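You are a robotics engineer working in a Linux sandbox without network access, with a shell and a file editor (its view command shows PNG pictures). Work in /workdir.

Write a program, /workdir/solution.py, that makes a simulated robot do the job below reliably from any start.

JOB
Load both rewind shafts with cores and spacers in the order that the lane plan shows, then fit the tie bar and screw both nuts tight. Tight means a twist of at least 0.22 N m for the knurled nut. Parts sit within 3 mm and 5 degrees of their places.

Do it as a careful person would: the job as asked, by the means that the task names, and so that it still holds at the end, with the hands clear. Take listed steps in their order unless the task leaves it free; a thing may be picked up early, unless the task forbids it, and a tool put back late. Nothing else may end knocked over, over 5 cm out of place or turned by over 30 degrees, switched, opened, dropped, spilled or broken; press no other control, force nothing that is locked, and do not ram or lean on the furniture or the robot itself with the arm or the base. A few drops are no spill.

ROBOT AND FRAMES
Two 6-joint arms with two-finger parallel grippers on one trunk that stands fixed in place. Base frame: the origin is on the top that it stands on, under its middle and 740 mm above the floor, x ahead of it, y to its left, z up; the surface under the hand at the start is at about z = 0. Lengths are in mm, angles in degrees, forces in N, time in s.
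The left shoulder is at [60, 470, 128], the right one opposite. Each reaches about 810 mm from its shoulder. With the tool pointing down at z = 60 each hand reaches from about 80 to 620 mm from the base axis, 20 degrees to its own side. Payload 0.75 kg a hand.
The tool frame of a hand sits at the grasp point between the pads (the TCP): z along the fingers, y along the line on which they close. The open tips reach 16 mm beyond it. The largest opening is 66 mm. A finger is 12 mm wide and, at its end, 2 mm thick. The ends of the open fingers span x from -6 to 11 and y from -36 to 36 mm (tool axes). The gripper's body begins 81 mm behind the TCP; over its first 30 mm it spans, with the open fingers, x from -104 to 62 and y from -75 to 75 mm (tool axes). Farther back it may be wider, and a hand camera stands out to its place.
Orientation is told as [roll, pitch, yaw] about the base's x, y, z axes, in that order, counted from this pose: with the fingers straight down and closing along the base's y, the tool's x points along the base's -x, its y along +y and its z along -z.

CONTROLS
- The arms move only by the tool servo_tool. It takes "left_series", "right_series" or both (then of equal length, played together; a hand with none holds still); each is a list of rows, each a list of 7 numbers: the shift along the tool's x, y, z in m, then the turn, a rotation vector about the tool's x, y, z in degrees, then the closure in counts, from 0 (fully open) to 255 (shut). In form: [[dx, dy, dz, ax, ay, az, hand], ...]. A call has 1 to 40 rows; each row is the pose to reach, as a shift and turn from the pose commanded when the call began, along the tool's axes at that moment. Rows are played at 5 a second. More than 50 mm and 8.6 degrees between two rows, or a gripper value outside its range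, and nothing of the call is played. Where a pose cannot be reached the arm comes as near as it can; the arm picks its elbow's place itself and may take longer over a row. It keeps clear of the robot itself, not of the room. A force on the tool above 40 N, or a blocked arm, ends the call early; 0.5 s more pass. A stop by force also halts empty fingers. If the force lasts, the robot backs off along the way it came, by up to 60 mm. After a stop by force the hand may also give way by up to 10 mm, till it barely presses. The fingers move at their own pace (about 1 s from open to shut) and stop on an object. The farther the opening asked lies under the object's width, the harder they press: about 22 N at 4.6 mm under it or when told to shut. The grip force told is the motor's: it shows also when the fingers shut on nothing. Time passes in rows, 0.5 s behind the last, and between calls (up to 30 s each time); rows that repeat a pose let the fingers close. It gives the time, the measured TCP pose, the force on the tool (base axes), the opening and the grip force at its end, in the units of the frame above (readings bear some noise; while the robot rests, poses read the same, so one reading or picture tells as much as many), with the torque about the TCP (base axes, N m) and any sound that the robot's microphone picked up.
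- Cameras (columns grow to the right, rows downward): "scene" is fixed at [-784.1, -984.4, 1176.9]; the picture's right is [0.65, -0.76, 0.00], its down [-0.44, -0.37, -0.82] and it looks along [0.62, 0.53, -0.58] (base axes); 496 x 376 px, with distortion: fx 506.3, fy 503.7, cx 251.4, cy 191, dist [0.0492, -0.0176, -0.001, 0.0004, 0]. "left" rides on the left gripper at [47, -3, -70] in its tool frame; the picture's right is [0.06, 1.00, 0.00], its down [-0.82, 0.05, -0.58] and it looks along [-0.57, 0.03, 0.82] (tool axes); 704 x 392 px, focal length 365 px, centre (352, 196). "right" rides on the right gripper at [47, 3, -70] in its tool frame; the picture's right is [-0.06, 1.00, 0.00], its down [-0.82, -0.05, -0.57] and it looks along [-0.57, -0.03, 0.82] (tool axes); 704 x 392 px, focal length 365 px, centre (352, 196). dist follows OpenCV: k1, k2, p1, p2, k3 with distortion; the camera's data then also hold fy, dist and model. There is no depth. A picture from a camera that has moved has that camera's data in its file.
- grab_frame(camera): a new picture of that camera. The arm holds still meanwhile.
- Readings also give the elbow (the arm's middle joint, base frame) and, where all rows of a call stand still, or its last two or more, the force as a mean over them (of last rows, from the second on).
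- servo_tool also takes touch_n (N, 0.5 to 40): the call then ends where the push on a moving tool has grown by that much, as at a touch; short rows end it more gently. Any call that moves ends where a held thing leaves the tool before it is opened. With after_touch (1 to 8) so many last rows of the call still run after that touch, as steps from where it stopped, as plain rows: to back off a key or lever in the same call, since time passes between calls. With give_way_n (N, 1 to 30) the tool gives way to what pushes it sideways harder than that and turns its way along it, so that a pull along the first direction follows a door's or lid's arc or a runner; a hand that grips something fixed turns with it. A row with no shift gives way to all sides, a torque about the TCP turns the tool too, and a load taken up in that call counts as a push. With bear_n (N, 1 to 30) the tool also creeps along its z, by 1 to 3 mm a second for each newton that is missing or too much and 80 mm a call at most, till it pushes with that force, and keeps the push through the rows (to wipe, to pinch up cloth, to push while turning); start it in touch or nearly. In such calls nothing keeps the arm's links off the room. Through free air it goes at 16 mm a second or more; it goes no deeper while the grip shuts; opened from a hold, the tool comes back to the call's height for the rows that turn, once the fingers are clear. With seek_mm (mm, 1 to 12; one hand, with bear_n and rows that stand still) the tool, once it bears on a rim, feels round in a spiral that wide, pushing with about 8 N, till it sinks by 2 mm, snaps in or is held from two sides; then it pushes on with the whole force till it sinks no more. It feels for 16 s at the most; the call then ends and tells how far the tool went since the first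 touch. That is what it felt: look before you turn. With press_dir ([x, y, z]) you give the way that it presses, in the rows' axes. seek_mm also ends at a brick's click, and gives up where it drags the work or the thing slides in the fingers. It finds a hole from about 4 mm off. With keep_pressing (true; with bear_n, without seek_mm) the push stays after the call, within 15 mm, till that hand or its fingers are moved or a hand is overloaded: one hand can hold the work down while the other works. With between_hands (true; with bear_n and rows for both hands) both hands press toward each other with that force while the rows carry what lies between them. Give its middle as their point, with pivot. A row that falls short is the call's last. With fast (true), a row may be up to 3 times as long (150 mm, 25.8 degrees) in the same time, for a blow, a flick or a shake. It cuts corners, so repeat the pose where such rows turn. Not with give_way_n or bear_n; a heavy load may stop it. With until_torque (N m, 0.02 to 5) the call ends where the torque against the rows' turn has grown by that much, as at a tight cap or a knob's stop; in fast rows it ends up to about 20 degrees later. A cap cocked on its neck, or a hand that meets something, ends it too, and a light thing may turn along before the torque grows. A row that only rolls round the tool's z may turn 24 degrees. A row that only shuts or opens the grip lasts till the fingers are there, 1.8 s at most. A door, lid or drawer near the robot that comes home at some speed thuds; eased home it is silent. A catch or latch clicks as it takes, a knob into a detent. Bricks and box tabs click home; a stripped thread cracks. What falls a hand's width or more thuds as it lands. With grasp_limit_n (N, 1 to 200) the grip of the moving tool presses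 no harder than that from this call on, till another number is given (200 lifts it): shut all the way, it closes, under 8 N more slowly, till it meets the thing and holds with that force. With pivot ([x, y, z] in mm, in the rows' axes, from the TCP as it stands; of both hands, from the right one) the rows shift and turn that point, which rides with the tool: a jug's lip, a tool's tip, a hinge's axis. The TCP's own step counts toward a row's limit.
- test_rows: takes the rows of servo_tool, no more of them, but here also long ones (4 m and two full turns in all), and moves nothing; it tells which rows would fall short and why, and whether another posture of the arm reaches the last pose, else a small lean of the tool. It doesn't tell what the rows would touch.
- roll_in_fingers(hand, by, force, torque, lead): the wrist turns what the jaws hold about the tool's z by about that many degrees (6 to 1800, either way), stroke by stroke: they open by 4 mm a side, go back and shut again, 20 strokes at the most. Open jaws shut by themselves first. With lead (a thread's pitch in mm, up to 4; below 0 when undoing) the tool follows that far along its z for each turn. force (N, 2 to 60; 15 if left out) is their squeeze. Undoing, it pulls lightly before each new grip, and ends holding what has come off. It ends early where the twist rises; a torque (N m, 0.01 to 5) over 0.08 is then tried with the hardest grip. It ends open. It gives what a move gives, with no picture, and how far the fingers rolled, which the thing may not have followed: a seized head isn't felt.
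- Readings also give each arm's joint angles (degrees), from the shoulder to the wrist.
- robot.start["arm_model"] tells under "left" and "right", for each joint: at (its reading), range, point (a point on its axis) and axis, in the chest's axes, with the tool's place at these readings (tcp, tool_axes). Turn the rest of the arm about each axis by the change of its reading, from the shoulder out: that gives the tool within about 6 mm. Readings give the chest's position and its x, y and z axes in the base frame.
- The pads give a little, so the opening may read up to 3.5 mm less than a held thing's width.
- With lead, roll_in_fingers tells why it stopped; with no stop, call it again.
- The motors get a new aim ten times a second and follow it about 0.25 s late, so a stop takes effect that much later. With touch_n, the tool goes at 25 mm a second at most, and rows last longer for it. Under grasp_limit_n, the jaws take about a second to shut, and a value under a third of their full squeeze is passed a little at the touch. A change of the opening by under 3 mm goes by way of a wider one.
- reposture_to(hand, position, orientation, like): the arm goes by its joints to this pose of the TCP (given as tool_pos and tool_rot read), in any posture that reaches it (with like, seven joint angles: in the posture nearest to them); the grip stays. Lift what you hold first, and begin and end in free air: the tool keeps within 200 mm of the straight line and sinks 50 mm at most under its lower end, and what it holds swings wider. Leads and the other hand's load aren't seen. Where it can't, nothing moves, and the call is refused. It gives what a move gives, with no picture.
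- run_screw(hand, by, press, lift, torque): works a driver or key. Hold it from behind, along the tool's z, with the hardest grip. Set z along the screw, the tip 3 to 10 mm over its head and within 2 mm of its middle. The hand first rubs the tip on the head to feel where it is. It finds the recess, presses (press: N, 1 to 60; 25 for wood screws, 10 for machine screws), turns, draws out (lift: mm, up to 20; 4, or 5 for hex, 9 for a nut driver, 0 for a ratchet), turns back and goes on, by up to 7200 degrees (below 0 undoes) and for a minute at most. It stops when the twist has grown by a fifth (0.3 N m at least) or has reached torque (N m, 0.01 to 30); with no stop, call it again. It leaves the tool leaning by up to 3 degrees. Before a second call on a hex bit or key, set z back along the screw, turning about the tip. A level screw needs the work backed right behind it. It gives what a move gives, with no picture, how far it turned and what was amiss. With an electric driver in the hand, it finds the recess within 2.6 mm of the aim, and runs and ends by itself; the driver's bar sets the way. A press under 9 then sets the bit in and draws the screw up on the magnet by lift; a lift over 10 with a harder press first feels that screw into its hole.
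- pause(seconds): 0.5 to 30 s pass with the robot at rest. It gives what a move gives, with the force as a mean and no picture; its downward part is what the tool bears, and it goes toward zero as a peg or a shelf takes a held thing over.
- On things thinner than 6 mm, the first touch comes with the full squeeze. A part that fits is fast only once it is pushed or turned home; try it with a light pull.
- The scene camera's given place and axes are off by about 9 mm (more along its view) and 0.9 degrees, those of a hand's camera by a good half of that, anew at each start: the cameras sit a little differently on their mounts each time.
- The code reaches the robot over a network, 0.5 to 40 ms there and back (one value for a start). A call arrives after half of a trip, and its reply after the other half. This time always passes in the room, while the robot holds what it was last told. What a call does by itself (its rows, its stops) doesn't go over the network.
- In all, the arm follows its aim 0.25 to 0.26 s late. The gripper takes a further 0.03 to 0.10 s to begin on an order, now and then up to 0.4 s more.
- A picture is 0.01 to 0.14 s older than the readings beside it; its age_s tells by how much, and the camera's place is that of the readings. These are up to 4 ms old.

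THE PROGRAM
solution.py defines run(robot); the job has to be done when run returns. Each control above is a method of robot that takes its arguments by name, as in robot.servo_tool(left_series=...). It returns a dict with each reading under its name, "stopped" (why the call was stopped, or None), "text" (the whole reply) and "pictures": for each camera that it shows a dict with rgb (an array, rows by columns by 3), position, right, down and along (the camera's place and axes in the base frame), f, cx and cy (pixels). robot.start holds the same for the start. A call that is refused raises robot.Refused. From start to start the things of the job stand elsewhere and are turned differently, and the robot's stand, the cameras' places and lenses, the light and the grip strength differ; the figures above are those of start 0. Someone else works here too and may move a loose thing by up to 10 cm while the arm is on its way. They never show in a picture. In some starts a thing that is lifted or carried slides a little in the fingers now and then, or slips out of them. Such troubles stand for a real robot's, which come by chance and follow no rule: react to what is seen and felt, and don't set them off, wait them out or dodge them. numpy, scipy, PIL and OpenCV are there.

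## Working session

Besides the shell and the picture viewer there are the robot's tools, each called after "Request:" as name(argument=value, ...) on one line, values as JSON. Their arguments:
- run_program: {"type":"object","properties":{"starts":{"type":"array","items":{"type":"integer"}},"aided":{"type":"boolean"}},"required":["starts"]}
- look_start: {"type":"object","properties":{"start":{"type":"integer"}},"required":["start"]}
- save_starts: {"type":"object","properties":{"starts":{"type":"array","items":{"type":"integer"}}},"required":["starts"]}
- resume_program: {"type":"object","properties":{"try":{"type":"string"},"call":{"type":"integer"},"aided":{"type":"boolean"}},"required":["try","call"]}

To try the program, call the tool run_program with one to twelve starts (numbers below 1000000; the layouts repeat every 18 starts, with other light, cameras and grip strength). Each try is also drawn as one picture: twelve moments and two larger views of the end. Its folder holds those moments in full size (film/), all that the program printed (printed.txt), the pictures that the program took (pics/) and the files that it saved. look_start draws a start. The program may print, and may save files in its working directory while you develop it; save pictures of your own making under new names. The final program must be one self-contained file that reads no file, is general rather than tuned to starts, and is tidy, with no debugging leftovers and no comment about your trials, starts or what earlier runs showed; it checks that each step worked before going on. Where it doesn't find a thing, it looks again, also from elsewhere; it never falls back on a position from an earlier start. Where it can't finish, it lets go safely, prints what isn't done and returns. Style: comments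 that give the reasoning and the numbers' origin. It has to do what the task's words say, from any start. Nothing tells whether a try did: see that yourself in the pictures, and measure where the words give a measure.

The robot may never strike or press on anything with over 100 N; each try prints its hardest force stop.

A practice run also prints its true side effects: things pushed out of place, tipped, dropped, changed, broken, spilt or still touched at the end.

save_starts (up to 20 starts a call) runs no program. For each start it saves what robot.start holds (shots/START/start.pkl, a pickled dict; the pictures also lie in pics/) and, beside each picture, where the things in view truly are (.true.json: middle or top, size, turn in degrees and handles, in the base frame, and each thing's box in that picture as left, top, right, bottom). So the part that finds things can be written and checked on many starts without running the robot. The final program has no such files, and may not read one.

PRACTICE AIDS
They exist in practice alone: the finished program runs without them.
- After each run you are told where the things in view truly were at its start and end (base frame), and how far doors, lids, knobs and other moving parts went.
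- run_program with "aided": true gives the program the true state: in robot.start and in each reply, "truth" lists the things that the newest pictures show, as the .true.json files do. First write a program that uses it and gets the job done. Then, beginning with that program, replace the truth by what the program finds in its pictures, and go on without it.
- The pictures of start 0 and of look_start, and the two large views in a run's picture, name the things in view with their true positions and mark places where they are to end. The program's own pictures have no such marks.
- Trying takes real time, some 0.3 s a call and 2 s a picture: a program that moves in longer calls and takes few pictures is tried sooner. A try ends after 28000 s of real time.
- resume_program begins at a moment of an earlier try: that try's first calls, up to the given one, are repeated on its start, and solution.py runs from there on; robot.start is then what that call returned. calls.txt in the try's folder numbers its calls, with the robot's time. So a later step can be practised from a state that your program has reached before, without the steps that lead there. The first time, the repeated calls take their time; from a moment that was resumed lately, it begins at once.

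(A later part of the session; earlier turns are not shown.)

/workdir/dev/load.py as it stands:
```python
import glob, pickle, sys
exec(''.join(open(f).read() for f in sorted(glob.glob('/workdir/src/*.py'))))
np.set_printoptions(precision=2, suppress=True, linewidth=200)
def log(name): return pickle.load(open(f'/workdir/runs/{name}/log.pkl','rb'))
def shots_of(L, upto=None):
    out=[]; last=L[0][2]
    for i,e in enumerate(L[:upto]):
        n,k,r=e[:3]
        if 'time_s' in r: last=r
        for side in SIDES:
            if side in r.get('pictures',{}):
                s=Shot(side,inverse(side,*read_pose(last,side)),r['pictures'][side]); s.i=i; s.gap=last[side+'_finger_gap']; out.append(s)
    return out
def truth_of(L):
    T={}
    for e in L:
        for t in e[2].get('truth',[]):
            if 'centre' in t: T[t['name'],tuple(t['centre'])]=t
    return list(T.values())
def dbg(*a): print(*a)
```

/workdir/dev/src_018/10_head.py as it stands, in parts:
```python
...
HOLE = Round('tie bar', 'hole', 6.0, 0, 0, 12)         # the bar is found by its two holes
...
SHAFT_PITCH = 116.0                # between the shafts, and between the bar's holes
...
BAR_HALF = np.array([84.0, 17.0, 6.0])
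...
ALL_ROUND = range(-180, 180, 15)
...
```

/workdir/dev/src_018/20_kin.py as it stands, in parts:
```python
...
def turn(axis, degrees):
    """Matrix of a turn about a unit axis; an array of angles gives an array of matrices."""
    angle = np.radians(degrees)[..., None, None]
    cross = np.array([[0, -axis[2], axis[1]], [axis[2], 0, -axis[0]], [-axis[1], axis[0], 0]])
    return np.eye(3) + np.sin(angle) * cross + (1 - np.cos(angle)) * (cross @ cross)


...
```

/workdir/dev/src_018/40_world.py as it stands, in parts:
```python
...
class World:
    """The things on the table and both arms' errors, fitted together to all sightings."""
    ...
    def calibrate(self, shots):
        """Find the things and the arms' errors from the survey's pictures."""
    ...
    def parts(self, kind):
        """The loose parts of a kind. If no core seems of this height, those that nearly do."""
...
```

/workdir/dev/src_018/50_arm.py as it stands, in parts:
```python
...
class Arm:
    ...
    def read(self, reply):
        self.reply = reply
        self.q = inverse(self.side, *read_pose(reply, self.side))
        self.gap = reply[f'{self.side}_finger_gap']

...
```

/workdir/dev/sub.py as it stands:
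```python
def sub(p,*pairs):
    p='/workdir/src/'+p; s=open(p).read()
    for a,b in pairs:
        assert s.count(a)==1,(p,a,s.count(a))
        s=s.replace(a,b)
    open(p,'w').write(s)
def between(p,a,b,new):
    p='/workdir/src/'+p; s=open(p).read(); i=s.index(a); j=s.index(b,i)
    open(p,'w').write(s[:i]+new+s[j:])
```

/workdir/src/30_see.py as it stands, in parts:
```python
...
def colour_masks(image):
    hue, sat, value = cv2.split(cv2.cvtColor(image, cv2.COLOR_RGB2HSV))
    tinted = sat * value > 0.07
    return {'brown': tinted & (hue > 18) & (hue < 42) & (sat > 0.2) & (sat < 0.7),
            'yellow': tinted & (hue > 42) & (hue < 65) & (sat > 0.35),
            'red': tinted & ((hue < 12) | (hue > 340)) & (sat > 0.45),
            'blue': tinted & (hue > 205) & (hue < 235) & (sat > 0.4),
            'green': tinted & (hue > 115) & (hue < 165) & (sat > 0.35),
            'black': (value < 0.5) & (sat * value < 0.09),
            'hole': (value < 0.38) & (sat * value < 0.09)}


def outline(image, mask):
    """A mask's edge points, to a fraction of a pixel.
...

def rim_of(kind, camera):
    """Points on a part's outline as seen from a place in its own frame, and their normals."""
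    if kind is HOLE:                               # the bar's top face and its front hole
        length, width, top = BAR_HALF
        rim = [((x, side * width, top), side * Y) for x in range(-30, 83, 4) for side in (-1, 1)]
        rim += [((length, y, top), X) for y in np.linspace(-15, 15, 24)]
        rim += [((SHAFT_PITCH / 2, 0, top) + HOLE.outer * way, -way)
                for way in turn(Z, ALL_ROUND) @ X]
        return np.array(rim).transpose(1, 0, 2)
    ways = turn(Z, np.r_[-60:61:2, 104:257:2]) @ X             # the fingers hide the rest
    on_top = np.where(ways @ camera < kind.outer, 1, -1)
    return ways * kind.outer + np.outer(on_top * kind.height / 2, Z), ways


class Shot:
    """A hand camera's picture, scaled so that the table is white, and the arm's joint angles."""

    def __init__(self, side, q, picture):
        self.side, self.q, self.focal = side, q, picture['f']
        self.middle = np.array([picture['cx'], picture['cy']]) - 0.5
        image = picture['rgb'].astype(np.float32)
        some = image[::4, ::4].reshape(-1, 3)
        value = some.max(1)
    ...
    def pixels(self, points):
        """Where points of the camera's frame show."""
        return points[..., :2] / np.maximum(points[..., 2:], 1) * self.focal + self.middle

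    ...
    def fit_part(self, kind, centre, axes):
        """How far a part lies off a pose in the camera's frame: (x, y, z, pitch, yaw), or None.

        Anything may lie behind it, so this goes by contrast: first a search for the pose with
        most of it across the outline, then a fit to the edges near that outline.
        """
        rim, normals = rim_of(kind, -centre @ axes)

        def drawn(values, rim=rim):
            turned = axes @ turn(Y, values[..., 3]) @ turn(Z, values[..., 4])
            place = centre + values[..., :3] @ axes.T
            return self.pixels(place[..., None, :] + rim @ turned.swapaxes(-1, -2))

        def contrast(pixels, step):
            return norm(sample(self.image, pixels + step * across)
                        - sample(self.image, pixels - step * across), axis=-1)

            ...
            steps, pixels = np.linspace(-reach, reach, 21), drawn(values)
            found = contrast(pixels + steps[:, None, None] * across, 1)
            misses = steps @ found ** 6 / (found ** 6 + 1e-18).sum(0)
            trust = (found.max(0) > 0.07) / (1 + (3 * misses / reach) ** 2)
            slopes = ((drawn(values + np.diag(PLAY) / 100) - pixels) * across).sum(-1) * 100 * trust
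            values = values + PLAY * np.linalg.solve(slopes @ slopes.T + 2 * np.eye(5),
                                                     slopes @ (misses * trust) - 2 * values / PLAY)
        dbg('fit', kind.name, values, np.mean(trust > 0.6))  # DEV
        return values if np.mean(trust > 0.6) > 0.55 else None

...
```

```bash
cd /workdir && python3 - <<'EOF'
exec(open('dev/sub.py').read())
between('30_see.py','def rim_of','class Shot','''def rim_of(kind):
    """Points on the edges of a part's top face, from its centre, and their outward normals."""
    if kind is not HOLE:
        ways = turn(Z, np.r_[-60:61:2, 104:257:2]) @ X         # the fingers hide the rest
        return ways * kind.outer + kind.height / 2 * Z, ways
    length, width, top = BAR_HALF
    rim = [((x, side * width, top), side * Y) for x in range(-30, 83, 4) for side in (-1, 1)]
    rim += [((length, y, top), X) for y in np.linspace(-15, 15, 24)]
    rim += [((SHAFT_PITCH / 2, 0, top) + HOLE.outer * way, -way) for way in turn(Z, ALL_ROUND) @ X]
    return np.array(rim).transpose(1, 0, 2)


''')
between('30_see.py','        rim, normals = rim_of(','        def contrast','''        rim, normals = rim_of(kind)

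        def drawn(values, rim=rim):
            turned = axes @ turn(Y, values[..., 3]) @ turn(Z, values[..., 4])
            place = (centre + values[..., :3] @ axes.T)[..., None, :]
            # Where a round part's wall faces the camera, its lower edge is the outline.
            facing = ((place @ turned + rim) * normals).sum(-1, keepdims=True) < 0
            return self.pixels(place + (rim - facing * kind.height * Z) @ turned.swapaxes(-1, -2))

''')
sub('30_see.py',("> 0.55 else None","> 0.62 else None"))
EOF
python3 dev/t9.py | grep -v "017_start12"
```

```text
016_start12 95 spacer 15 mm old change [-0.16 -0.21 -5.46 11.54] new [ 0.03 -0.03  0.01 -7.89] 0.87  [([364.0, -179.0, 115.0], 8)]
016_start12 101 spacer 15 mm old change [ 0.23 -0.09 -5.84 14.76] new [ 0.07 -0.02  0.02 -4.64] 0.92  [([363.0, -178.0, 115.0], 7)]
016_start12 107 spacer 15 mm old change [  0.45  -0.28  -0.18 -44.57] new [ 0.09 -0.03 -0.03 -6.45] 0.94  [([363.0, -179.0, 117.0], 9)]
016_start16 132 core 22 mm old change [-0.27 -0.27 -1.84  3.77] new [-0.34  0.04  0.59 -6.3 ] 0.96  [([363.0, -129.0, 119.0], 8)]
016_start3 145 spacer 15 mm old change [ 0.2   0.01 -7.34 11.85] new [ -0.15   0.05   1.02 -11.26] 0.72  [([363.0, -79.0, 118.0], 15)]
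017_start16 181 spacer 30 mm old change [-1.56 -0.25  0.79 -5.02] new [ 0.18 -0.14  0.48  0.01] 0.96 
017_start16 183 spacer 30 mm old change [-0.02 -0.04  0.01 -0.07] new [-0.    0.   -0.02 -0.04] 0.91 
017_start16 185 spacer 30 mm old change [ 0.59  0.08 -1.72 -4.34] new [-0.21 -0.02  1.47 -3.98] 0.56 0 [([364.0, -11.0, 123.0], 6)]
017_start2 319 nut old change [ 0.15  0.02 -0.19 -0.05] new [ 2.43  0.09  2.65 21.12] 0.36 
017_start2 424 nut old change [ 16.99   2.04 -16.2  -25.83] new [ 0.2  -0.   -0.32 -0.72] 0.79 
017_start2 448 nut old change [  8.81   1.28  -7.51 -29.88] new [ 0.26  0.   -0.4  -0.75] 0.82 
017_start3 245 core 30 mm old change [ 0.   -0.01  0.03 -0.08] new [ 0.04 -0.    0.04  0.34] 0.61 3 [([364.0, -78.0, 119.0], 0)]
017_start3 345 nut old change [ 0.1   0.02 -0.02 -0.62] new [ 2.51  0.1  -0.08 12.67] 0.41 
017_start3 446 nut old change [ 17.41   0.64 -19.47 -46.26] new [ 0.21 -0.03 -0.43 -1.22] 0.73 
017_start3 479 nut old change [ 17.62   0.66 -20.15 -45.9 ] new [ 0.21 -0.02 -0.45 -1.33] 0.75 
017_start3 509 nut old change [ 17.46   0.74 -18.29 -23.6 ] new [ 0.06 -0.   -0.11 -0.28] 0.72 
017_start3 549 nut old change [ 0.58  0.05 -0.48 -1.25] new [ 2.04  0.05  1.61 17.04] 0.51 
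017_start3 550 nut old change [  5.73   0.25  -5.12 -16.28] new [ 2.04  0.06  1.66 17.14] 0.51 
017_start3 621 nut old change [  6.32   0.34  -5.74 -15.33] new [ 0.17 -0.01 -0.34 -0.8 ] 0.75 
017_start3 662 nut old change [  7.76   0.39  -7.28 -24.05] new [ 1.88  0.14  1.81 17.09] 0.49 
017_start3 701 nut old change [ 0.73  0.04 -0.6  -1.71] new [ 0.06  0.02 -0.09 -0.02] 0.77 
017_start3 708 nut old change [  6.26   0.29  -5.99 -21.39] new [-0.03  0.    0.05  0.03] 0.72 
018_start12 261 core 22 mm old change [  9.07  -5.82 -12.6   21.21] new [-0.34 -0.05  0.49 -0.24] 0.81 
018_start12 265 core 22 mm old change [ 2.39  1.48  0.4  -4.92] new [ 0.    0.21  0.2  21.41] 0.49 
018_start15 110 spacer 22 mm old change [-2.17  0.3   3.13 -9.61] new [-0.63  0.01  1.1  -0.31] 0.94 
018_start15 120 spacer 22 mm old change [ -3.26   0.32   4.8  -10.49] new [-0.    0.01  0.01  0.04] 0.95 1 [([314.0, -12.0, 120.0], 1)]
018_start15 122 spacer 22 mm old change [-0.18  0.16  0.29 -0.11] new [ 0.02  0.   -0.05 -0.14] 0.95 1 [([313.0, -16.0, 153.0], 1)]
018_start15 126 spacer 22 mm old change [-0.12 -0.02  0.09 -0.06] new [ 0.1  -0.05 -0.01  0.05] 0.97 
018_start15 128 spacer 22 mm old change [ 0.06 -0.16 -0.02  0.06] new [-0.01  0.01 -0.   -0.09] 0.99 
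018_start15 295 spacer 22 mm old change [-2.45 -0.36  3.99 -9.78] new [-0.04  0.04  0.08  0.11] 0.92 
018_start16 186 spacer 30 mm old change [-1.22 -0.21  0.94 -4.88] new [-0.11 -0.08  0.28  0.06] 0.93 
018_start16 189 spacer 30 mm old change [-0.02  0.01 -0.02  0.06] new [-0.01  0.01 -0.02 -0.03] 0.86 
018_start17 300 nut old change [  0.42   0.25   1.61 -18.86] new [ 0.34  0.17 -0.82  1.99] 0.9 
018_start3 241 core 30 mm old change [-0.01  0.    0.    0.11] new [0.   0.   0.02 0.18] 0.62 7 [([364.0, -78.0, 119.0], 1)]
018_start3 303 spacer 22 mm old change [-0.01  0.02 -0.01  0.05] new [-0.02  0.01  0.06  0.21] 0.59 5 [([364.0, -79.0, 123.0], 1)]
018_start3 305 spacer 22 mm old change [ 0.   -0.02  0.03 -0.04] new [0.01 0.   0.08 0.42] 0.59 5 [([364.0, -78.0, 116.0], 0)]
0.11881010942926151
core 15 mm 112 diff [ 0.01 -0.02  0.03 -0.04] share [0.67 0.79 0.89] first off [-0.41  0.06  0.69 -0.27] [0.28 0.06 0.75 0.39] later [0.04 0.02 0.11 0.47]
core 22 mm 81 diff [-0.02  0.01  0.03  0.21] share [0.49 0.81 0.92] first off [-0.28 -0.02  0.49 -0.52] [0.42 0.07 0.72 0.5 ] later [0.04 0.02 0.07 0.4 ]
core 30 mm 38 diff [-0.07  0.    0.04  0.32] share [0.61 0.65 0.93] first off [-0.43 -0.01  0.61 -0.39] [0.38 0.1  0.31 0.3 ] later [0.04 0.02 0.05 0.19]
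spacer 15 mm 114 diff [ 0.02 -0.01 -0.01  0.48] share [0.72 0.83 0.93] first off [-0.37 -0.07  0.98  0.01] [0.29 0.06 0.64 0.43] later [0.03 0.04 0.13 0.57]
spacer 22 mm 103 diff [ 0.15  0.02 -0.15  0.42] share [0.59 0.69 0.94] first off [-0.58  0.05  0.92 -0.25] [0.49 0.07 0.64 0.71] later [0.04 0.02 0.07 0.21]
spacer 30 mm 32 diff [ 0.01  0.03 -0.15  0.97] share [0.56 0.86 0.96] first off [-0.33 -0.06  0.75  0.19] [0.64 0.08 0.43 0.57] later [0.05 0.02 0.08 0.17]
nut 105 diff [-0.23 -0.02  0.45 -0.26] share [0.36 0.65 0.82] first off [ 0.15 -0.04  0.22  0.96] [0.4  0.1  0.42 0.64] later [0.19 0.05 0.39 1.25]
```

```bash
cd /workdir && cat > dev/t10.py <<'EOF'
exec(open('/workdir/dev/load.py').read())
NAMES={'narrow core':'core 15 mm','medium core':'core 22 mm','wide core':'core 30 mm','narrow spacer':'spacer 15 mm','medium spacer':'spacer 22 mm','wide spacer':'spacer 30 mm','knurled nut':'nut'}
for name in sys.argv[1:]:
    L=log(name); W=World(L[0][2]); W.calibrate([s for s in shots_of(L,52) if s.i>0])
    T=[t for t in truth_of(L[:52]) if t['name'] in NAMES]; P=[]; wrong=[]
    for t in T:
        th=min(W.things,key=lambda th:norm(th.place-t['centre'][:2])+50*(th.kind is HOLE))
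        if th.kind.name!=NAMES[t['name']] or norm(th.place-t['centre'][:2])>20: wrong.append((t['name'],t['centre']))
        else: P.append((th.place,t['centre'][:2]))
    a,b=np.array(P).transpose(1,0,2); a=a-a.mean(0); b=b-b.mean(0); U,_,V=np.linalg.svd(a.T@b); e=norm(a@U@V-b,axis=1)
    print(name,len(T),len(W.things),sum(len(t.sightings) for t in W.things),min(len(t.sightings) for t in W.things),'err',e.mean().round(2),e.max().round(2),wrong,len(W.parts(HOLE)),[np.median(norm(v[1],axis=1)).round(2) for v in W.last.values()])
EOF
R="018_start2 018_start3 018_start12 018_start15 018_start16 018_start17 017_start13"; python3 dev/t10.py $R; python3 - <<'EOF'
exec(open('dev/sub.py').read())
sub('30_see.py',("(hue < 65) & (sat > 0.35)","(hue < 65) & (sat > 0.28)"),("(sat > 0.45)","(sat > 0.28)"),("(sat > 0.4)","(sat > 0.28)"))
EOF
python3 dev/t10.py $R
```

```text
018_start2 12 16 149 6 err 1.06 2.06 [] 2 [np.float64(1.15), np.float64(1.23)]
018_start3 12 16 140 4 err 1.45 2.69 [] 2 [np.float64(1.13), np.float64(1.15)]
018_start12 12 16 128 5 err 1.47 2.31 [] 2 [np.float64(1.11), np.float64(1.12)]
018_start15 12 16 119 2 err 1.97 3.05 [] 2 [np.float64(1.56), np.float64(1.33)]
018_start16 12 16 134 5 err 1.59 2.23 [] 2 [np.float64(1.57), np.float64(1.15)]
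018_start17 12 16 135 5 err 1.26 1.97 [] 2 [np.float64(1.33), np.float64(1.26)]
017_start13 12 16 125 2 err 1.69 2.8 [] 2 [np.float64(1.51), np.float64(1.51)]
018_start2 12 16 149 6 err 1.06 2.05 [] 2 [np.float64(1.21), np.float64(1.15)]
018_start3 12 16 142 4 err 1.42 2.48 [] 2 [np.float64(1.08), np.float64(1.2)]
018_start12 12 16 130 5 err 1.48 2.33 [] 2 [np.float64(1.15), np.float64(1.11)]
018_start15 12 16 119 2 err 1.97 3.1 [] 2 [np.float64(1.57), np.float64(1.35)]
018_start16 12 16 135 6 err 1.58 2.24 [] 2 [np.float64(1.54), np.float64(1.25)]
018_start17 12 16 136 5 err 1.28 1.99 [] 2 [np.float64(1.34), np.float64(1.28)]
017_start13 12 16 125 2 err 1.73 2.95 [] 2 [np.float64(1.53), np.float64(1.55)]
```

```bash
cd /workdir && ls && ls dev src && wc -l src/* && cat src/10_head.py src/20_kin.py src/30_see.py
```

```text
__pycache__
dev
pics
runs
shots
solution.py
src
start0
dev:
_extra.py
b1.py
b2.py
b3.py
base.py
build.sh
cal1.pkl
cal1.py
cal2.pkl
cal2.py
cal3.pkl
cal3.py
cal4.py
cal5.py
cover.py
dims.py
dims2.py
dims3.py
fing.py
fr.py
fr2.py
fr3.py
fr4.py
fr5.py
kin.py
load.py
m.py
mkset.py
mont.py
ortho.py
plot.py
rec.py
resume.py
show.py
slides.py
src_016
src_018
sub.py
t1.py
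t10.py
t2.py
t3.py
t4.py
t5.py
t6.py
t7.py
t8.py
t9.py
vis.py

src:
10_head.py
20_kin.py
30_see.py
40_world.py
50_arm.py
60_job.py
   60 src/10_head.py
  138 src/20_kin.py
  243 src/30_see.py
  238 src/40_world.py
  274 src/50_arm.py
  467 src/60_job.py
 1420 total
"""Load two rewind shafts by the lane plan, fit the tie bar and tighten both nuts.

The arms' readings are off by degrees, so the program first surveys the table with both hand
cameras and fits each arm's errors to the round parts that it sees. All later moves go through
that fit. Every part is looked at again just before it is gripped, measured in the fingers
before it is fitted, and checked once it has been let go.

Lengths are in mm and angles in degrees, in the base frame unless said otherwise.
"""
import itertools
from collections import Counter, namedtuple
from contextlib import suppress
from functools import partial

import cv2
import numpy as np
from numpy.linalg import norm
from scipy.ndimage import gaussian_filter1d
from scipy.optimize import least_squares
from scipy.spatial.transform import Rotation

# ---------------------------------------------------------------------------------------------
# The things of the job, as measured in the hand cameras' pictures
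# ---------------------------------------------------------------------------------------------

# A round thing's outline: a tube with these radii and this height, whose foot lies at `foot`.
Round = namedtuple('Round', 'name colour outer inner height foot')
CORES = {h: Round(f'core {h} mm', 'brown', 23.5, 19.6, h, 0) for h in (15, 22, 30)}
SPACERS = {colour: Round(f'spacer {h} mm', colour, 26.0, 19.6, h, 0)
           for colour, h in (('yellow', 15), ('blue', 22), ('red', 30))}
NUT = Round('nut', 'black', 18.0, 0, 12, 5)            # the knurled head, on a 5 mm hub
COLLARS = {'A': Round('collar A', 'green', 34.0, 0, 6, 14),
           'B': Round('collar B', 'black', 34.0, 0, 6, 14)}
HOLE = Round('tie bar', 'hole', 6.0, 0, 0, 12)         # the bar is found by its two holes
ROUNDS = [*CORES.values(), *SPACERS.values(), NUT, HOLE, *COLLARS.values()]

SHAFT_PITCH = 116.0                # between the shafts, and between the bar's holes
SHAFT_RADIUS = 19.0                # it tapers over its top 10 mm
CHAMFER = 1.2                      # at both ends of a ring's bore
SEAT_Z, SHAFT_TOP_Z, STUD_TOP_Z = 20.0, 124.0, 147.5
PLATE_HALF, PLATE_Z = (115.0, 55.0), 14.0
BAR_HALF = np.array([84.0, 17.0, 6.0])
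THREAD_LEAD = 1.5                  # M10
THREAD_START_Z, NUT_SEAT_Z = 144.5, 136.0  # a nut's foot when set on its stud, and on the bar
BOARD_LEAN = 27.0                  # the lane plan and the leaflet lean back from the upright
HEADER_WIDTH, HEADER_Z = 148.0, 29.0       # the field under the lane plan's first column
COLUMN_PITCH, PLAN_SCALE = 165.0, 1.65     # a ring is drawn 1.65 times as high as it is

X, Y, Z = np.eye(3)
ALL_ROUND = range(-180, 180, 15)


class Trouble(Exception):
    """A step did not work."""


class Slipped(Trouble):
    """The part is no longer between the fingers."""


# ---------------------------------------------------------------------------------------------
# Geometry and kinematics
# ---------------------------------------------------------------------------------------------

# Link sizes from robot.start["arm_model"]. The left arm is the right one's mirror image.
SIDES = ('left', 'right')
MIRROR = {'left': -1, 'right': 1}
SHOULDER = {'left': np.array([60.0, 470.0, 128.0]), 'right': np.array([60.0, -470.0, 128.0])}
UPPER_ARM = np.array([59.55, 0.0, 300.0])
FOREARM, WRIST_TO_TCP = 300.0, 199.7
JOINT_LOW = np.array([-170, -95, 20, -170, 10, -168])      # some degrees inside the true ranges,
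JOINT_HIGH = np.array([170, 66, 168, 170, 122, 168])       # and short of a stretched elbow
FINGERS_DOWN = np.diag([-1.0, 1.0, -1.0])


def turn(axis, degrees):
    """Matrix of a turn about a unit axis; an array of angles gives an array of matrices."""
    angle = np.radians(degrees)[..., None, None]
    cross = np.array([[0, -axis[2], axis[1]], [axis[2], 0, -axis[0]], [-axis[1], axis[0], 0]])
    return np.eye(3) + np.sin(angle) * cross + (1 - np.cos(angle)) * (cross @ cross)


def from_rotvec(degrees):
    return cv2.Rodrigues(np.radians(np.array(degrees, float)))[0]


def to_rotvec(matrix):
    return Rotation.from_matrix(matrix).as_rotvec(degrees=True)


def unit(vector):
    return vector / norm(vector, axis=-1, keepdims=True)


def bearing(vector):
    return np.degrees(np.arctan2(vector[1], vector[0]))


def wrapped(degrees, period=360):
    return (degrees + period / 2) % period - period / 2


def at_height(place, z):
    return np.array([place[0], place[1], z], float)


def hand_axes(yaw, lean=0.0):
    """Tool axes with the camera looking toward `yaw` and the fingers leaning that way."""
    return turn(Z, yaw) @ turn(Y, -lean) @ FINGERS_DOWN


def link_frames(side, q):
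    """Places of the elbow and the wrist, and the axes after each joint, for angles (..., 6)."""
    m = MIRROR[side]
    frames = [np.eye(3)]
    for i, axis in enumerate((m * Z, Y, Y, m * Z, Y, m * Z)):
        frames.append(frames[-1] @ turn(axis, q[..., i]))
    elbow = SHOULDER[side] + frames[2] @ UPPER_ARM
    return elbow, elbow + FOREARM * frames[3][..., 2], frames[1:]


def forward(side, q):
    """The TCP's place and axes as the robot reads them."""
    _, wrist, frames = link_frames(side, q)
    return wrist + WRIST_TO_TCP * frames[5][..., 2], frames[5]


def inverse(side, place, axes):
    """Joint angles for a pose as read, elbow up. Out of reach, the arm comes out stretched."""
    m = MIRROR[side]
    wrist = place - WRIST_TO_TCP * axes[:, 2] - SHOULDER[side]
    span, upper = norm(wrist), norm(UPPER_ARM)
    crank = np.degrees(np.arctan2(UPPER_ARM[0], UPPER_ARM[2]))
    bend, lift = np.degrees(np.arccos(np.clip(
        [(span ** 2 - upper ** 2 - FOREARM ** 2) / (2 * upper * FOREARM),
         (span ** 2 + upper ** 2 - FOREARM ** 2) / (2 * upper * span)], -1, 1)))
    waist = bearing(wrist)
    shoulder = np.degrees(np.arctan2(norm(wrist[:2]), wrist[2])) - lift - crank
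    elbow = bend + crank
    rest = (turn(Z, waist) @ turn(Y, shoulder + elbow)).T @ axes
    return np.array([m * waist, shoulder, elbow, m * bearing(rest[:, 2]),
                     np.degrees(np.arccos(np.clip(rest[2, 2], -1, 1))),
                     m * bearing([-rest[2, 0], rest[2, 1]])])


def reachable(q, beyond=0):
    return bool(np.all((q >= JOINT_LOW - beyond) & (q <= JOINT_HIGH + beyond)))


class ArmErrors:
    """How an arm and its camera truly stand against their readings; `World.adjust` fits it."""

    # Expected size of each value: the joints' zeros (the wrist's give the 2 to 6 degrees that
    # the task tells of), their sag per 100 mm of the hand's lever, the stand's shift and tilt,
    # and the camera's shift and turn on its mount.
    SPREAD = np.array([0.6, 0.4, 0.6, 2.5, 2.5, 2.5, 0.08, 0.15, 0.5, 0.5,
                       5, 3, 3, 0.3, 0.3, 3.5, 3.5, 5.5, 0.4, 0.4, 0.4])

    def __init__(self, side, camera_place, camera_axes, values=None):
        self.side, self.given_mount = side, (camera_place, camera_axes)
        self.values = np.zeros(len(self.SPREAD)) if values is None else values
        self.zeros, self.sag, self.shift, tilt, moved, turned = np.split(
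            self.values, [6, 10, 13, 15, 18])
        self.tilt = from_rotvec([*tilt, 0])
        self.mount = camera_place + moved, from_rotvec(turned) @ camera_axes   # tool frame

    def changed(self, step):
        return ArmErrors(self.side, *self.given_mount, self.values + step)

    def joint_errors(self, q):
        elbow, wrist, frames = link_frames(self.side, q)
        hand = wrist + 85 * frames[5][..., 2]               # about the hand's centre of mass
        joints = ((SHOULDER[self.side], frames[1][..., 1], 400), (elbow, frames[2][..., 1], 280),
                  (wrist, frames[3][..., 2], 0), (wrist, frames[4][..., 1], 0))
        errors = np.zeros(np.shape(q)) + self.zeros
        for i, (point, axis, usual) in enumerate(joints):
            arm = hand - point
            lever = arm[..., 0] * axis[..., 1] - arm[..., 1] * axis[..., 0]
            errors[..., i + 1] += self.sag[i] * (lever - usual) / 100
        return errors

    def tool(self, q):
        """The TCP's true place and axes at these joint readings."""
        place, axes = forward(self.side, q + self.joint_errors(q))
        foot = SHOULDER[self.side]
        return foot + self.shift + (place - foot) @ self.tilt.T, self.tilt @ axes

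    def camera(self, q):
        place, axes = self.tool(q)
        return place + axes @ self.mount[0], axes @ self.mount[1]

    def joints(self, place, axes):
        """The joint readings at which the TCP truly has this pose."""
        foot = SHOULDER[self.side]
        q = inverse(self.side, foot + (place - foot - self.shift) @ self.tilt, self.tilt.T @ axes)
        return q - self.joint_errors(q - self.zeros)


# ---------------------------------------------------------------------------------------------
# Reading a picture
# ---------------------------------------------------------------------------------------------

DARK = 0.42            # the black fingers stay under this share of the table's brightness
EDGE_NOISE = 0.35      # pixels
PLAY = np.array([1, 0.5, 4, 8, 1])     # a held part slides down and tips, and hardly moves otherwise
FARTHEST_X = 620.0     # beyond this, the table lies behind the boards

# A round thing's centre in the camera's frame, the matrix that turns a miss of that centre into
# standard deviations, and how much of the outline speaks for it.
Fit = namedtuple('Fit', 'centre weight support')
Sighting = namedtuple('Sighting', 'side q fits')
# Edge points with their outward normals, their blobs' numbers, and whether grey lies beyond them.
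Edges = namedtuple('Edges', 'points normals blob on_grey')
# A held part's centre in the tool's frame, the hand's lean at which the part is level, and by
# how much the part is then turned against the hand.
Grip = namedtuple('Grip', 'centre lean skew', defaults=(0,))


def sample(image, pixels):
    pixels = np.asarray(pixels, np.float32)
    return cv2.remap(image, pixels, None, cv2.INTER_LINEAR, borderMode=cv2.BORDER_REPLICATE)


def colour_masks(image):
    hue, sat, value = cv2.split(cv2.cvtColor(image, cv2.COLOR_RGB2HSV))
    tinted = sat * value > 0.07
    return {'brown': tinted & (hue > 18) & (hue < 42) & (sat > 0.2) & (sat < 0.7),
            'yellow': tinted & (hue > 42) & (hue < 65) & (sat > 0.28),
            'red': tinted & ((hue < 12) | (hue > 340)) & (sat > 0.28),
            'blue': tinted & (hue > 205) & (hue < 235) & (sat > 0.28),
            'green': tinted & (hue > 115) & (hue < 165) & (sat > 0.35),
            'black': (value < 0.5) & (sat * value < 0.09),
            'hole': (value < 0.38) & (sat * value < 0.09)}


def outline(image, mask):
    """A mask's edge points, to a fraction of a pixel.

    Edges against the fingers or the picture's border are not a thing's own and are left out.
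    """
    mask = mask.astype(np.uint8)
    labels = cv2.connectedComponents(mask)[1]
    rows = [[0, 0, 1, 0, 0]]                      # a point on the border, so that there is one
    for contour in cv2.findContours(mask, cv2.RETR_LIST, cv2.CHAIN_APPROX_NONE)[0]:
        if len(contour) >= 16:
            x, y = contour[:, 0].T
            points = gaussian_filter1d(contour[:, 0].astype(float), 1.5, axis=0, mode='wrap')
            along = np.roll(points, -1, axis=0) - np.roll(points, 1, axis=0) + 1e-9
            rows.append(np.c_[points, unit(along[:, ::-1] * [-1, 1]), labels[y, x]])
    points, normals, blob = np.hsplit(np.vstack(rows).astype(float), [2, 4])
    steps = np.arange(-2, 3.01, 0.5)
    colours = sample(image, points[:, None] + steps[:, None] * normals[:, None])
    light = colours ** 2                          # the lens blurs light, not grey levels
    jump = light[:, 0] - light[:, -1] + 1e-6
    share = np.einsum('ijk,ik->ij', light - light[:, -1:], jump) / (jump ** 2).sum(1)[:, None]
    points += normals * (steps[0] + 0.5 * (share.clip(0, 1).sum(1) - 0.5))[:, None]
    inside, outside = colours[:, 0], colours[:, -1]
    own = ((outside.max(1) > DARK) & (np.abs(inside - outside).max(1) > 0.15)
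           & (points > 2).all(1) & (points < np.array(mask.shape[::-1]) - 3).all(1))
    return Edges(points[own], normals[own], blob[own, 0], np.ptp(outside[own], axis=1) < 0.15)


def tube_misses(rays, centre, kind):
    """By what angle (radians) rays from the origin pass outside a tube that stands along z."""
    slope = rays[:, :2] / rays[:, 2:]
    middle = slope * centre[2] - centre[:2]
    drift = (middle * slope).sum(1)
    half = kind.height / 2
    nearest = np.clip(-drift / ((slope ** 2).sum(1) + 1e-12), -half, half)
    misses = []
    for radius, z in ((kind.outer, nearest), (kind.inner, (half - CHAMFER) * np.sign(drift))):
        point = middle + slope * z[:, None]
        reach = norm(point, axis=1)
        slant = np.hypot(1, (point * slope).sum(1) / reach)
        misses.append((reach - radius) / slant * np.abs(rays[:, 2] / (centre[2] + z)))
    outside, inside = misses[0], -misses[1]
    return np.maximum(outside, inside) if kind.inner else outside


def coverage(rays, centre):
    """The share of all directions round a centre in which there are rays."""
    middle = rays[:, :2] / rays[:, 2:] * centre[2] - centre[:2]
    return len(set(bearing(middle.T) // 15)) / 24


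def rim_of(kind):
    """Points on the edges of a part's top face, from its centre, and their outward normals."""
    if kind is not HOLE:
        ways = turn(Z, np.r_[-60:61:2, 104:257:2]) @ X         # the fingers hide the rest
        return ways * kind.outer + kind.height / 2 * Z, ways
    length, width, top = BAR_HALF
    rim = [((x, side * width, top), side * Y) for x in range(-30, 83, 4) for side in (-1, 1)]
    rim += [((length, y, top), X) for y in np.linspace(-15, 15, 24)]
    rim += [((SHAFT_PITCH / 2, 0, top) + HOLE.outer * way, -way) for way in turn(Z, ALL_ROUND) @ X]
    return np.array(rim).transpose(1, 0, 2)


class Shot:
    """A hand camera's picture, scaled so that the table is white, and the arm's joint angles."""

    def __init__(self, side, q, picture):
        self.side, self.q, self.focal = side, q, picture['f']
        self.middle = np.array([picture['cx'], picture['cy']]) - 0.5
        image = picture['rgb'].astype(np.float32)
        some = image[::4, ::4].reshape(-1, 3)
        value = some.max(1)
        pale = (np.ptp(some, axis=1) < 0.22 * value) & (value > 0.6 * np.percentile(value, 95))
        self.image = image / np.median(some[pale] if pale.any() else some, axis=0)
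        self.masks = colour_masks(cv2.GaussianBlur(self.image, (0, 0), 0.7))

    def rays(self, pixels):
        return np.c_[(pixels - self.middle) / self.focal, np.ones(len(pixels))]

    def pixels(self, points):
        """Where points of the camera's frame show."""
        return points[..., :2] / np.maximum(points[..., 2:], 1) * self.focal + self.middle

    def sightings(self, place, axes, fingers, slack):
        """The round things that stand upright on the table, seen from this camera pose.

        A thing's size tells its distance, which must agree with the table's to within the share
        `slack`. That sorts out the drawings on the boards.
        """
        found = []
        for colour, mask in self.masks.items():
            kinds = [kind for kind in ROUNDS if kind.colour == colour]
            edges = outline(self.image, mask & ~fingers)
            for blob in np.unique(edges.blob):
                points = edges.points[(edges.blob == blob) & edges.on_grey]
                fits = {kind: self.fit_upright(points, kind, place, axes, slack) for kind in kinds}
                fits = {kind: fit for kind, fit in fits.items() if fit}
                if fits:
                    found.append(Sighting(self.side, self.q, fits))
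        return found

    def fit_upright(self, points, kind, place, axes, slack):
        """Fit an upright round thing to edge points. None if they are not its outline."""
        rays = self.rays(points) @ axes.T
        enough = 16 if kind is HOLE else 32
        if len(rays) < enough or rays[:, 2].max() > -0.25:
            return None
        drop = kind.foot + kind.height / 2 - place[2]
        middle, sides, _ = cv2.minAreaRect((rays[:, :2] / rays[:, 2:] * drop).astype(np.float32))
        if (not 1.3 - slack < min(sides) / kind.outer < 2.5 + 2 * slack or max(sides) > 3 * min(sides)
                or place[0] + middle[0] > FARTHEST_X):
            return None
        hull = cv2.convexHull(points.astype(np.float32))
        on_hull = np.array([cv2.pointPolygonTest(hull, point, True) < 1.5 for point in points])
        if on_hull.sum() < enough:
            return None

        def misses(values, used):
            # The fourth value is a margin by which the whole outline seems to have grown.
            return np.r_[self.focal * tube_misses(rays[used], values[:3], kind) - values[3],
                         values[3] * np.sqrt(used.sum() / 12)]

        values, used = np.array([*middle, drop, 0]), on_hull
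        for _ in range(2):
            fit = least_squares(misses, values, args=(used,), loss='soft_l1', f_scale=0.5,
                                x_scale='jac', ftol=1e-3, max_nfev=20)
            values = fit.x
            every = misses(values, np.ones(len(rays), bool))[:-1]
            used = np.abs(every) < 1.2
            if used.sum() < enough:
                return None
        centre = values[:3]
        if (abs(centre[2] / drop - 1) > slack or coverage(rays[used], centre) < 0.55
                or np.mean(every > 2.5) > 0.08 or used.mean() < 0.45):
            return None
        # Neighbouring edge points err together: count the outline as 12 independent pieces.
        spread = np.linalg.inv(fit.jac.T @ fit.jac)[:3, :3] * used.sum() / 12
        spread += np.eye(3) * (norm(centre) / self.focal) ** 2
        weight = np.linalg.inv(np.linalg.cholesky(spread)) / EDGE_NOISE @ axes
        return Fit(centre @ axes, weight, np.maximum(2 - every ** 2, 0).sum())

    def fit_part(self, kind, centre, axes):
        """How far a part lies off a pose in the camera's frame: (x, y, z, pitch, yaw), or None.

        Anything may lie behind it, so this goes by contrast: first a search for the pose with
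        most of it across the outline, then a fit to the edges near that outline.
        """
        rim, normals = rim_of(kind)

        def drawn(values, rim=rim):
            turned = axes @ turn(Y, values[..., 3]) @ turn(Z, values[..., 4])
            place = (centre + values[..., :3] @ axes.T)[..., None, :]
            # Where a round part's wall faces the camera, its lower edge is the outline.
            facing = ((place @ turned + rim) * normals).sum(-1, keepdims=True) < 0
            return self.pixels(place + (rim - facing * kind.height * Z) @ turned.swapaxes(-1, -2))

        def contrast(pixels, step):
            return norm(sample(self.image, pixels + step * across)
                        - sample(self.image, pixels - step * across), axis=-1)

        along = drawn(np.zeros(5), rim + np.cross(Z, normals) / 10) - drawn(np.zeros(5))
        across = unit(along[:, ::-1] * [-1, 1])
        grid = np.mgrid[-3:3.1, 0:1, -6:12:0.75, -24:25:1.5, 0:1].reshape(5, -1).T
        scores = contrast(drawn(grid), 2).clip(0, 0.25).mean(1) / 0.25
        values = grid[np.argmax(scores - 0.02 * norm(grid / PLAY, axis=1))]
        for reach in (5, 4, 3, 3, 3, 3):
            steps, pixels = np.linspace(-reach, reach, 21), drawn(values)
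            found = contrast(pixels + steps[:, None, None] * across, 1)
            misses = steps @ found ** 6 / (found ** 6 + 1e-18).sum(0)
            trust = (found.max(0) > 0.07) / (1 + (3 * misses / reach) ** 2)
            slopes = ((drawn(values + np.diag(PLAY) / 100) - pixels) * across).sum(-1) * 100 * trust
            values = values + PLAY * np.linalg.solve(slopes @ slopes.T + 2 * np.eye(5),
                                                     slopes @ (misses * trust) - 2 * values / PLAY)
        dbg('fit', kind.name, values, np.mean(trust > 0.6))  # DEV
        return values if np.mean(trust > 0.6) > 0.62 else None

    def colours_at(self, points, place, axes):
        """For each colour, whether it shows at these points, seen from this camera pose."""
        pixels = self.pixels((points - place) @ axes)
        inside = ((pixels > 0) & (pixels < self.image.shape[1::-1])).all(-1)
        return {colour: inside & (sample(mask.astype(np.float32), pixels) > 0.5)
                for colour, mask in self.masks.items()}


def fingertip_corners(grey):
    """The two corners at the end of each open finger, where its edges' lines cross."""
    dark = cv2.morphologyEx((grey < DARK).astype(np.uint8), cv2.MORPH_OPEN, np.ones((3, 3)))
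    points, normals = outline(np.dstack([grey] * 3), dark)[:2]
    corners = []
    for inward in (1, -1):
        aside = inward * (grey.shape[1] / 2 - points[:, 0])
        near = (aside > 60) & (aside < 250) & (points[:, 1] > 90) & (points[:, 1] < 280)
        tip = points[near][np.argmin(0.6 * aside[near] + points[near, 1])]
        near &= norm(points - tip, axis=1) < 90
        facing = bearing([inward * normals[:, 0], normals[:, 1]])
        lines = []
        for low, high in ((-130, -90), (-35, 0), (10, 45)):     # far edge, end, near edge
            edge = points[near & (facing > low) & (facing < high)].astype(np.float32)
            if len(edge) < 5:
                return None
            dx, dy, x, y = cv2.fitLine(edge, cv2.DIST_HUBER, 0.3, 0.01, 0.01).ravel()
            lines.append([dy, -dx, dx * y - dy * x])
        crossings = np.cross(lines[:2], lines[1:])
        corners.extend(crossings[:, :2] / crossings[:, 2:])
    return np.array(corners)
```

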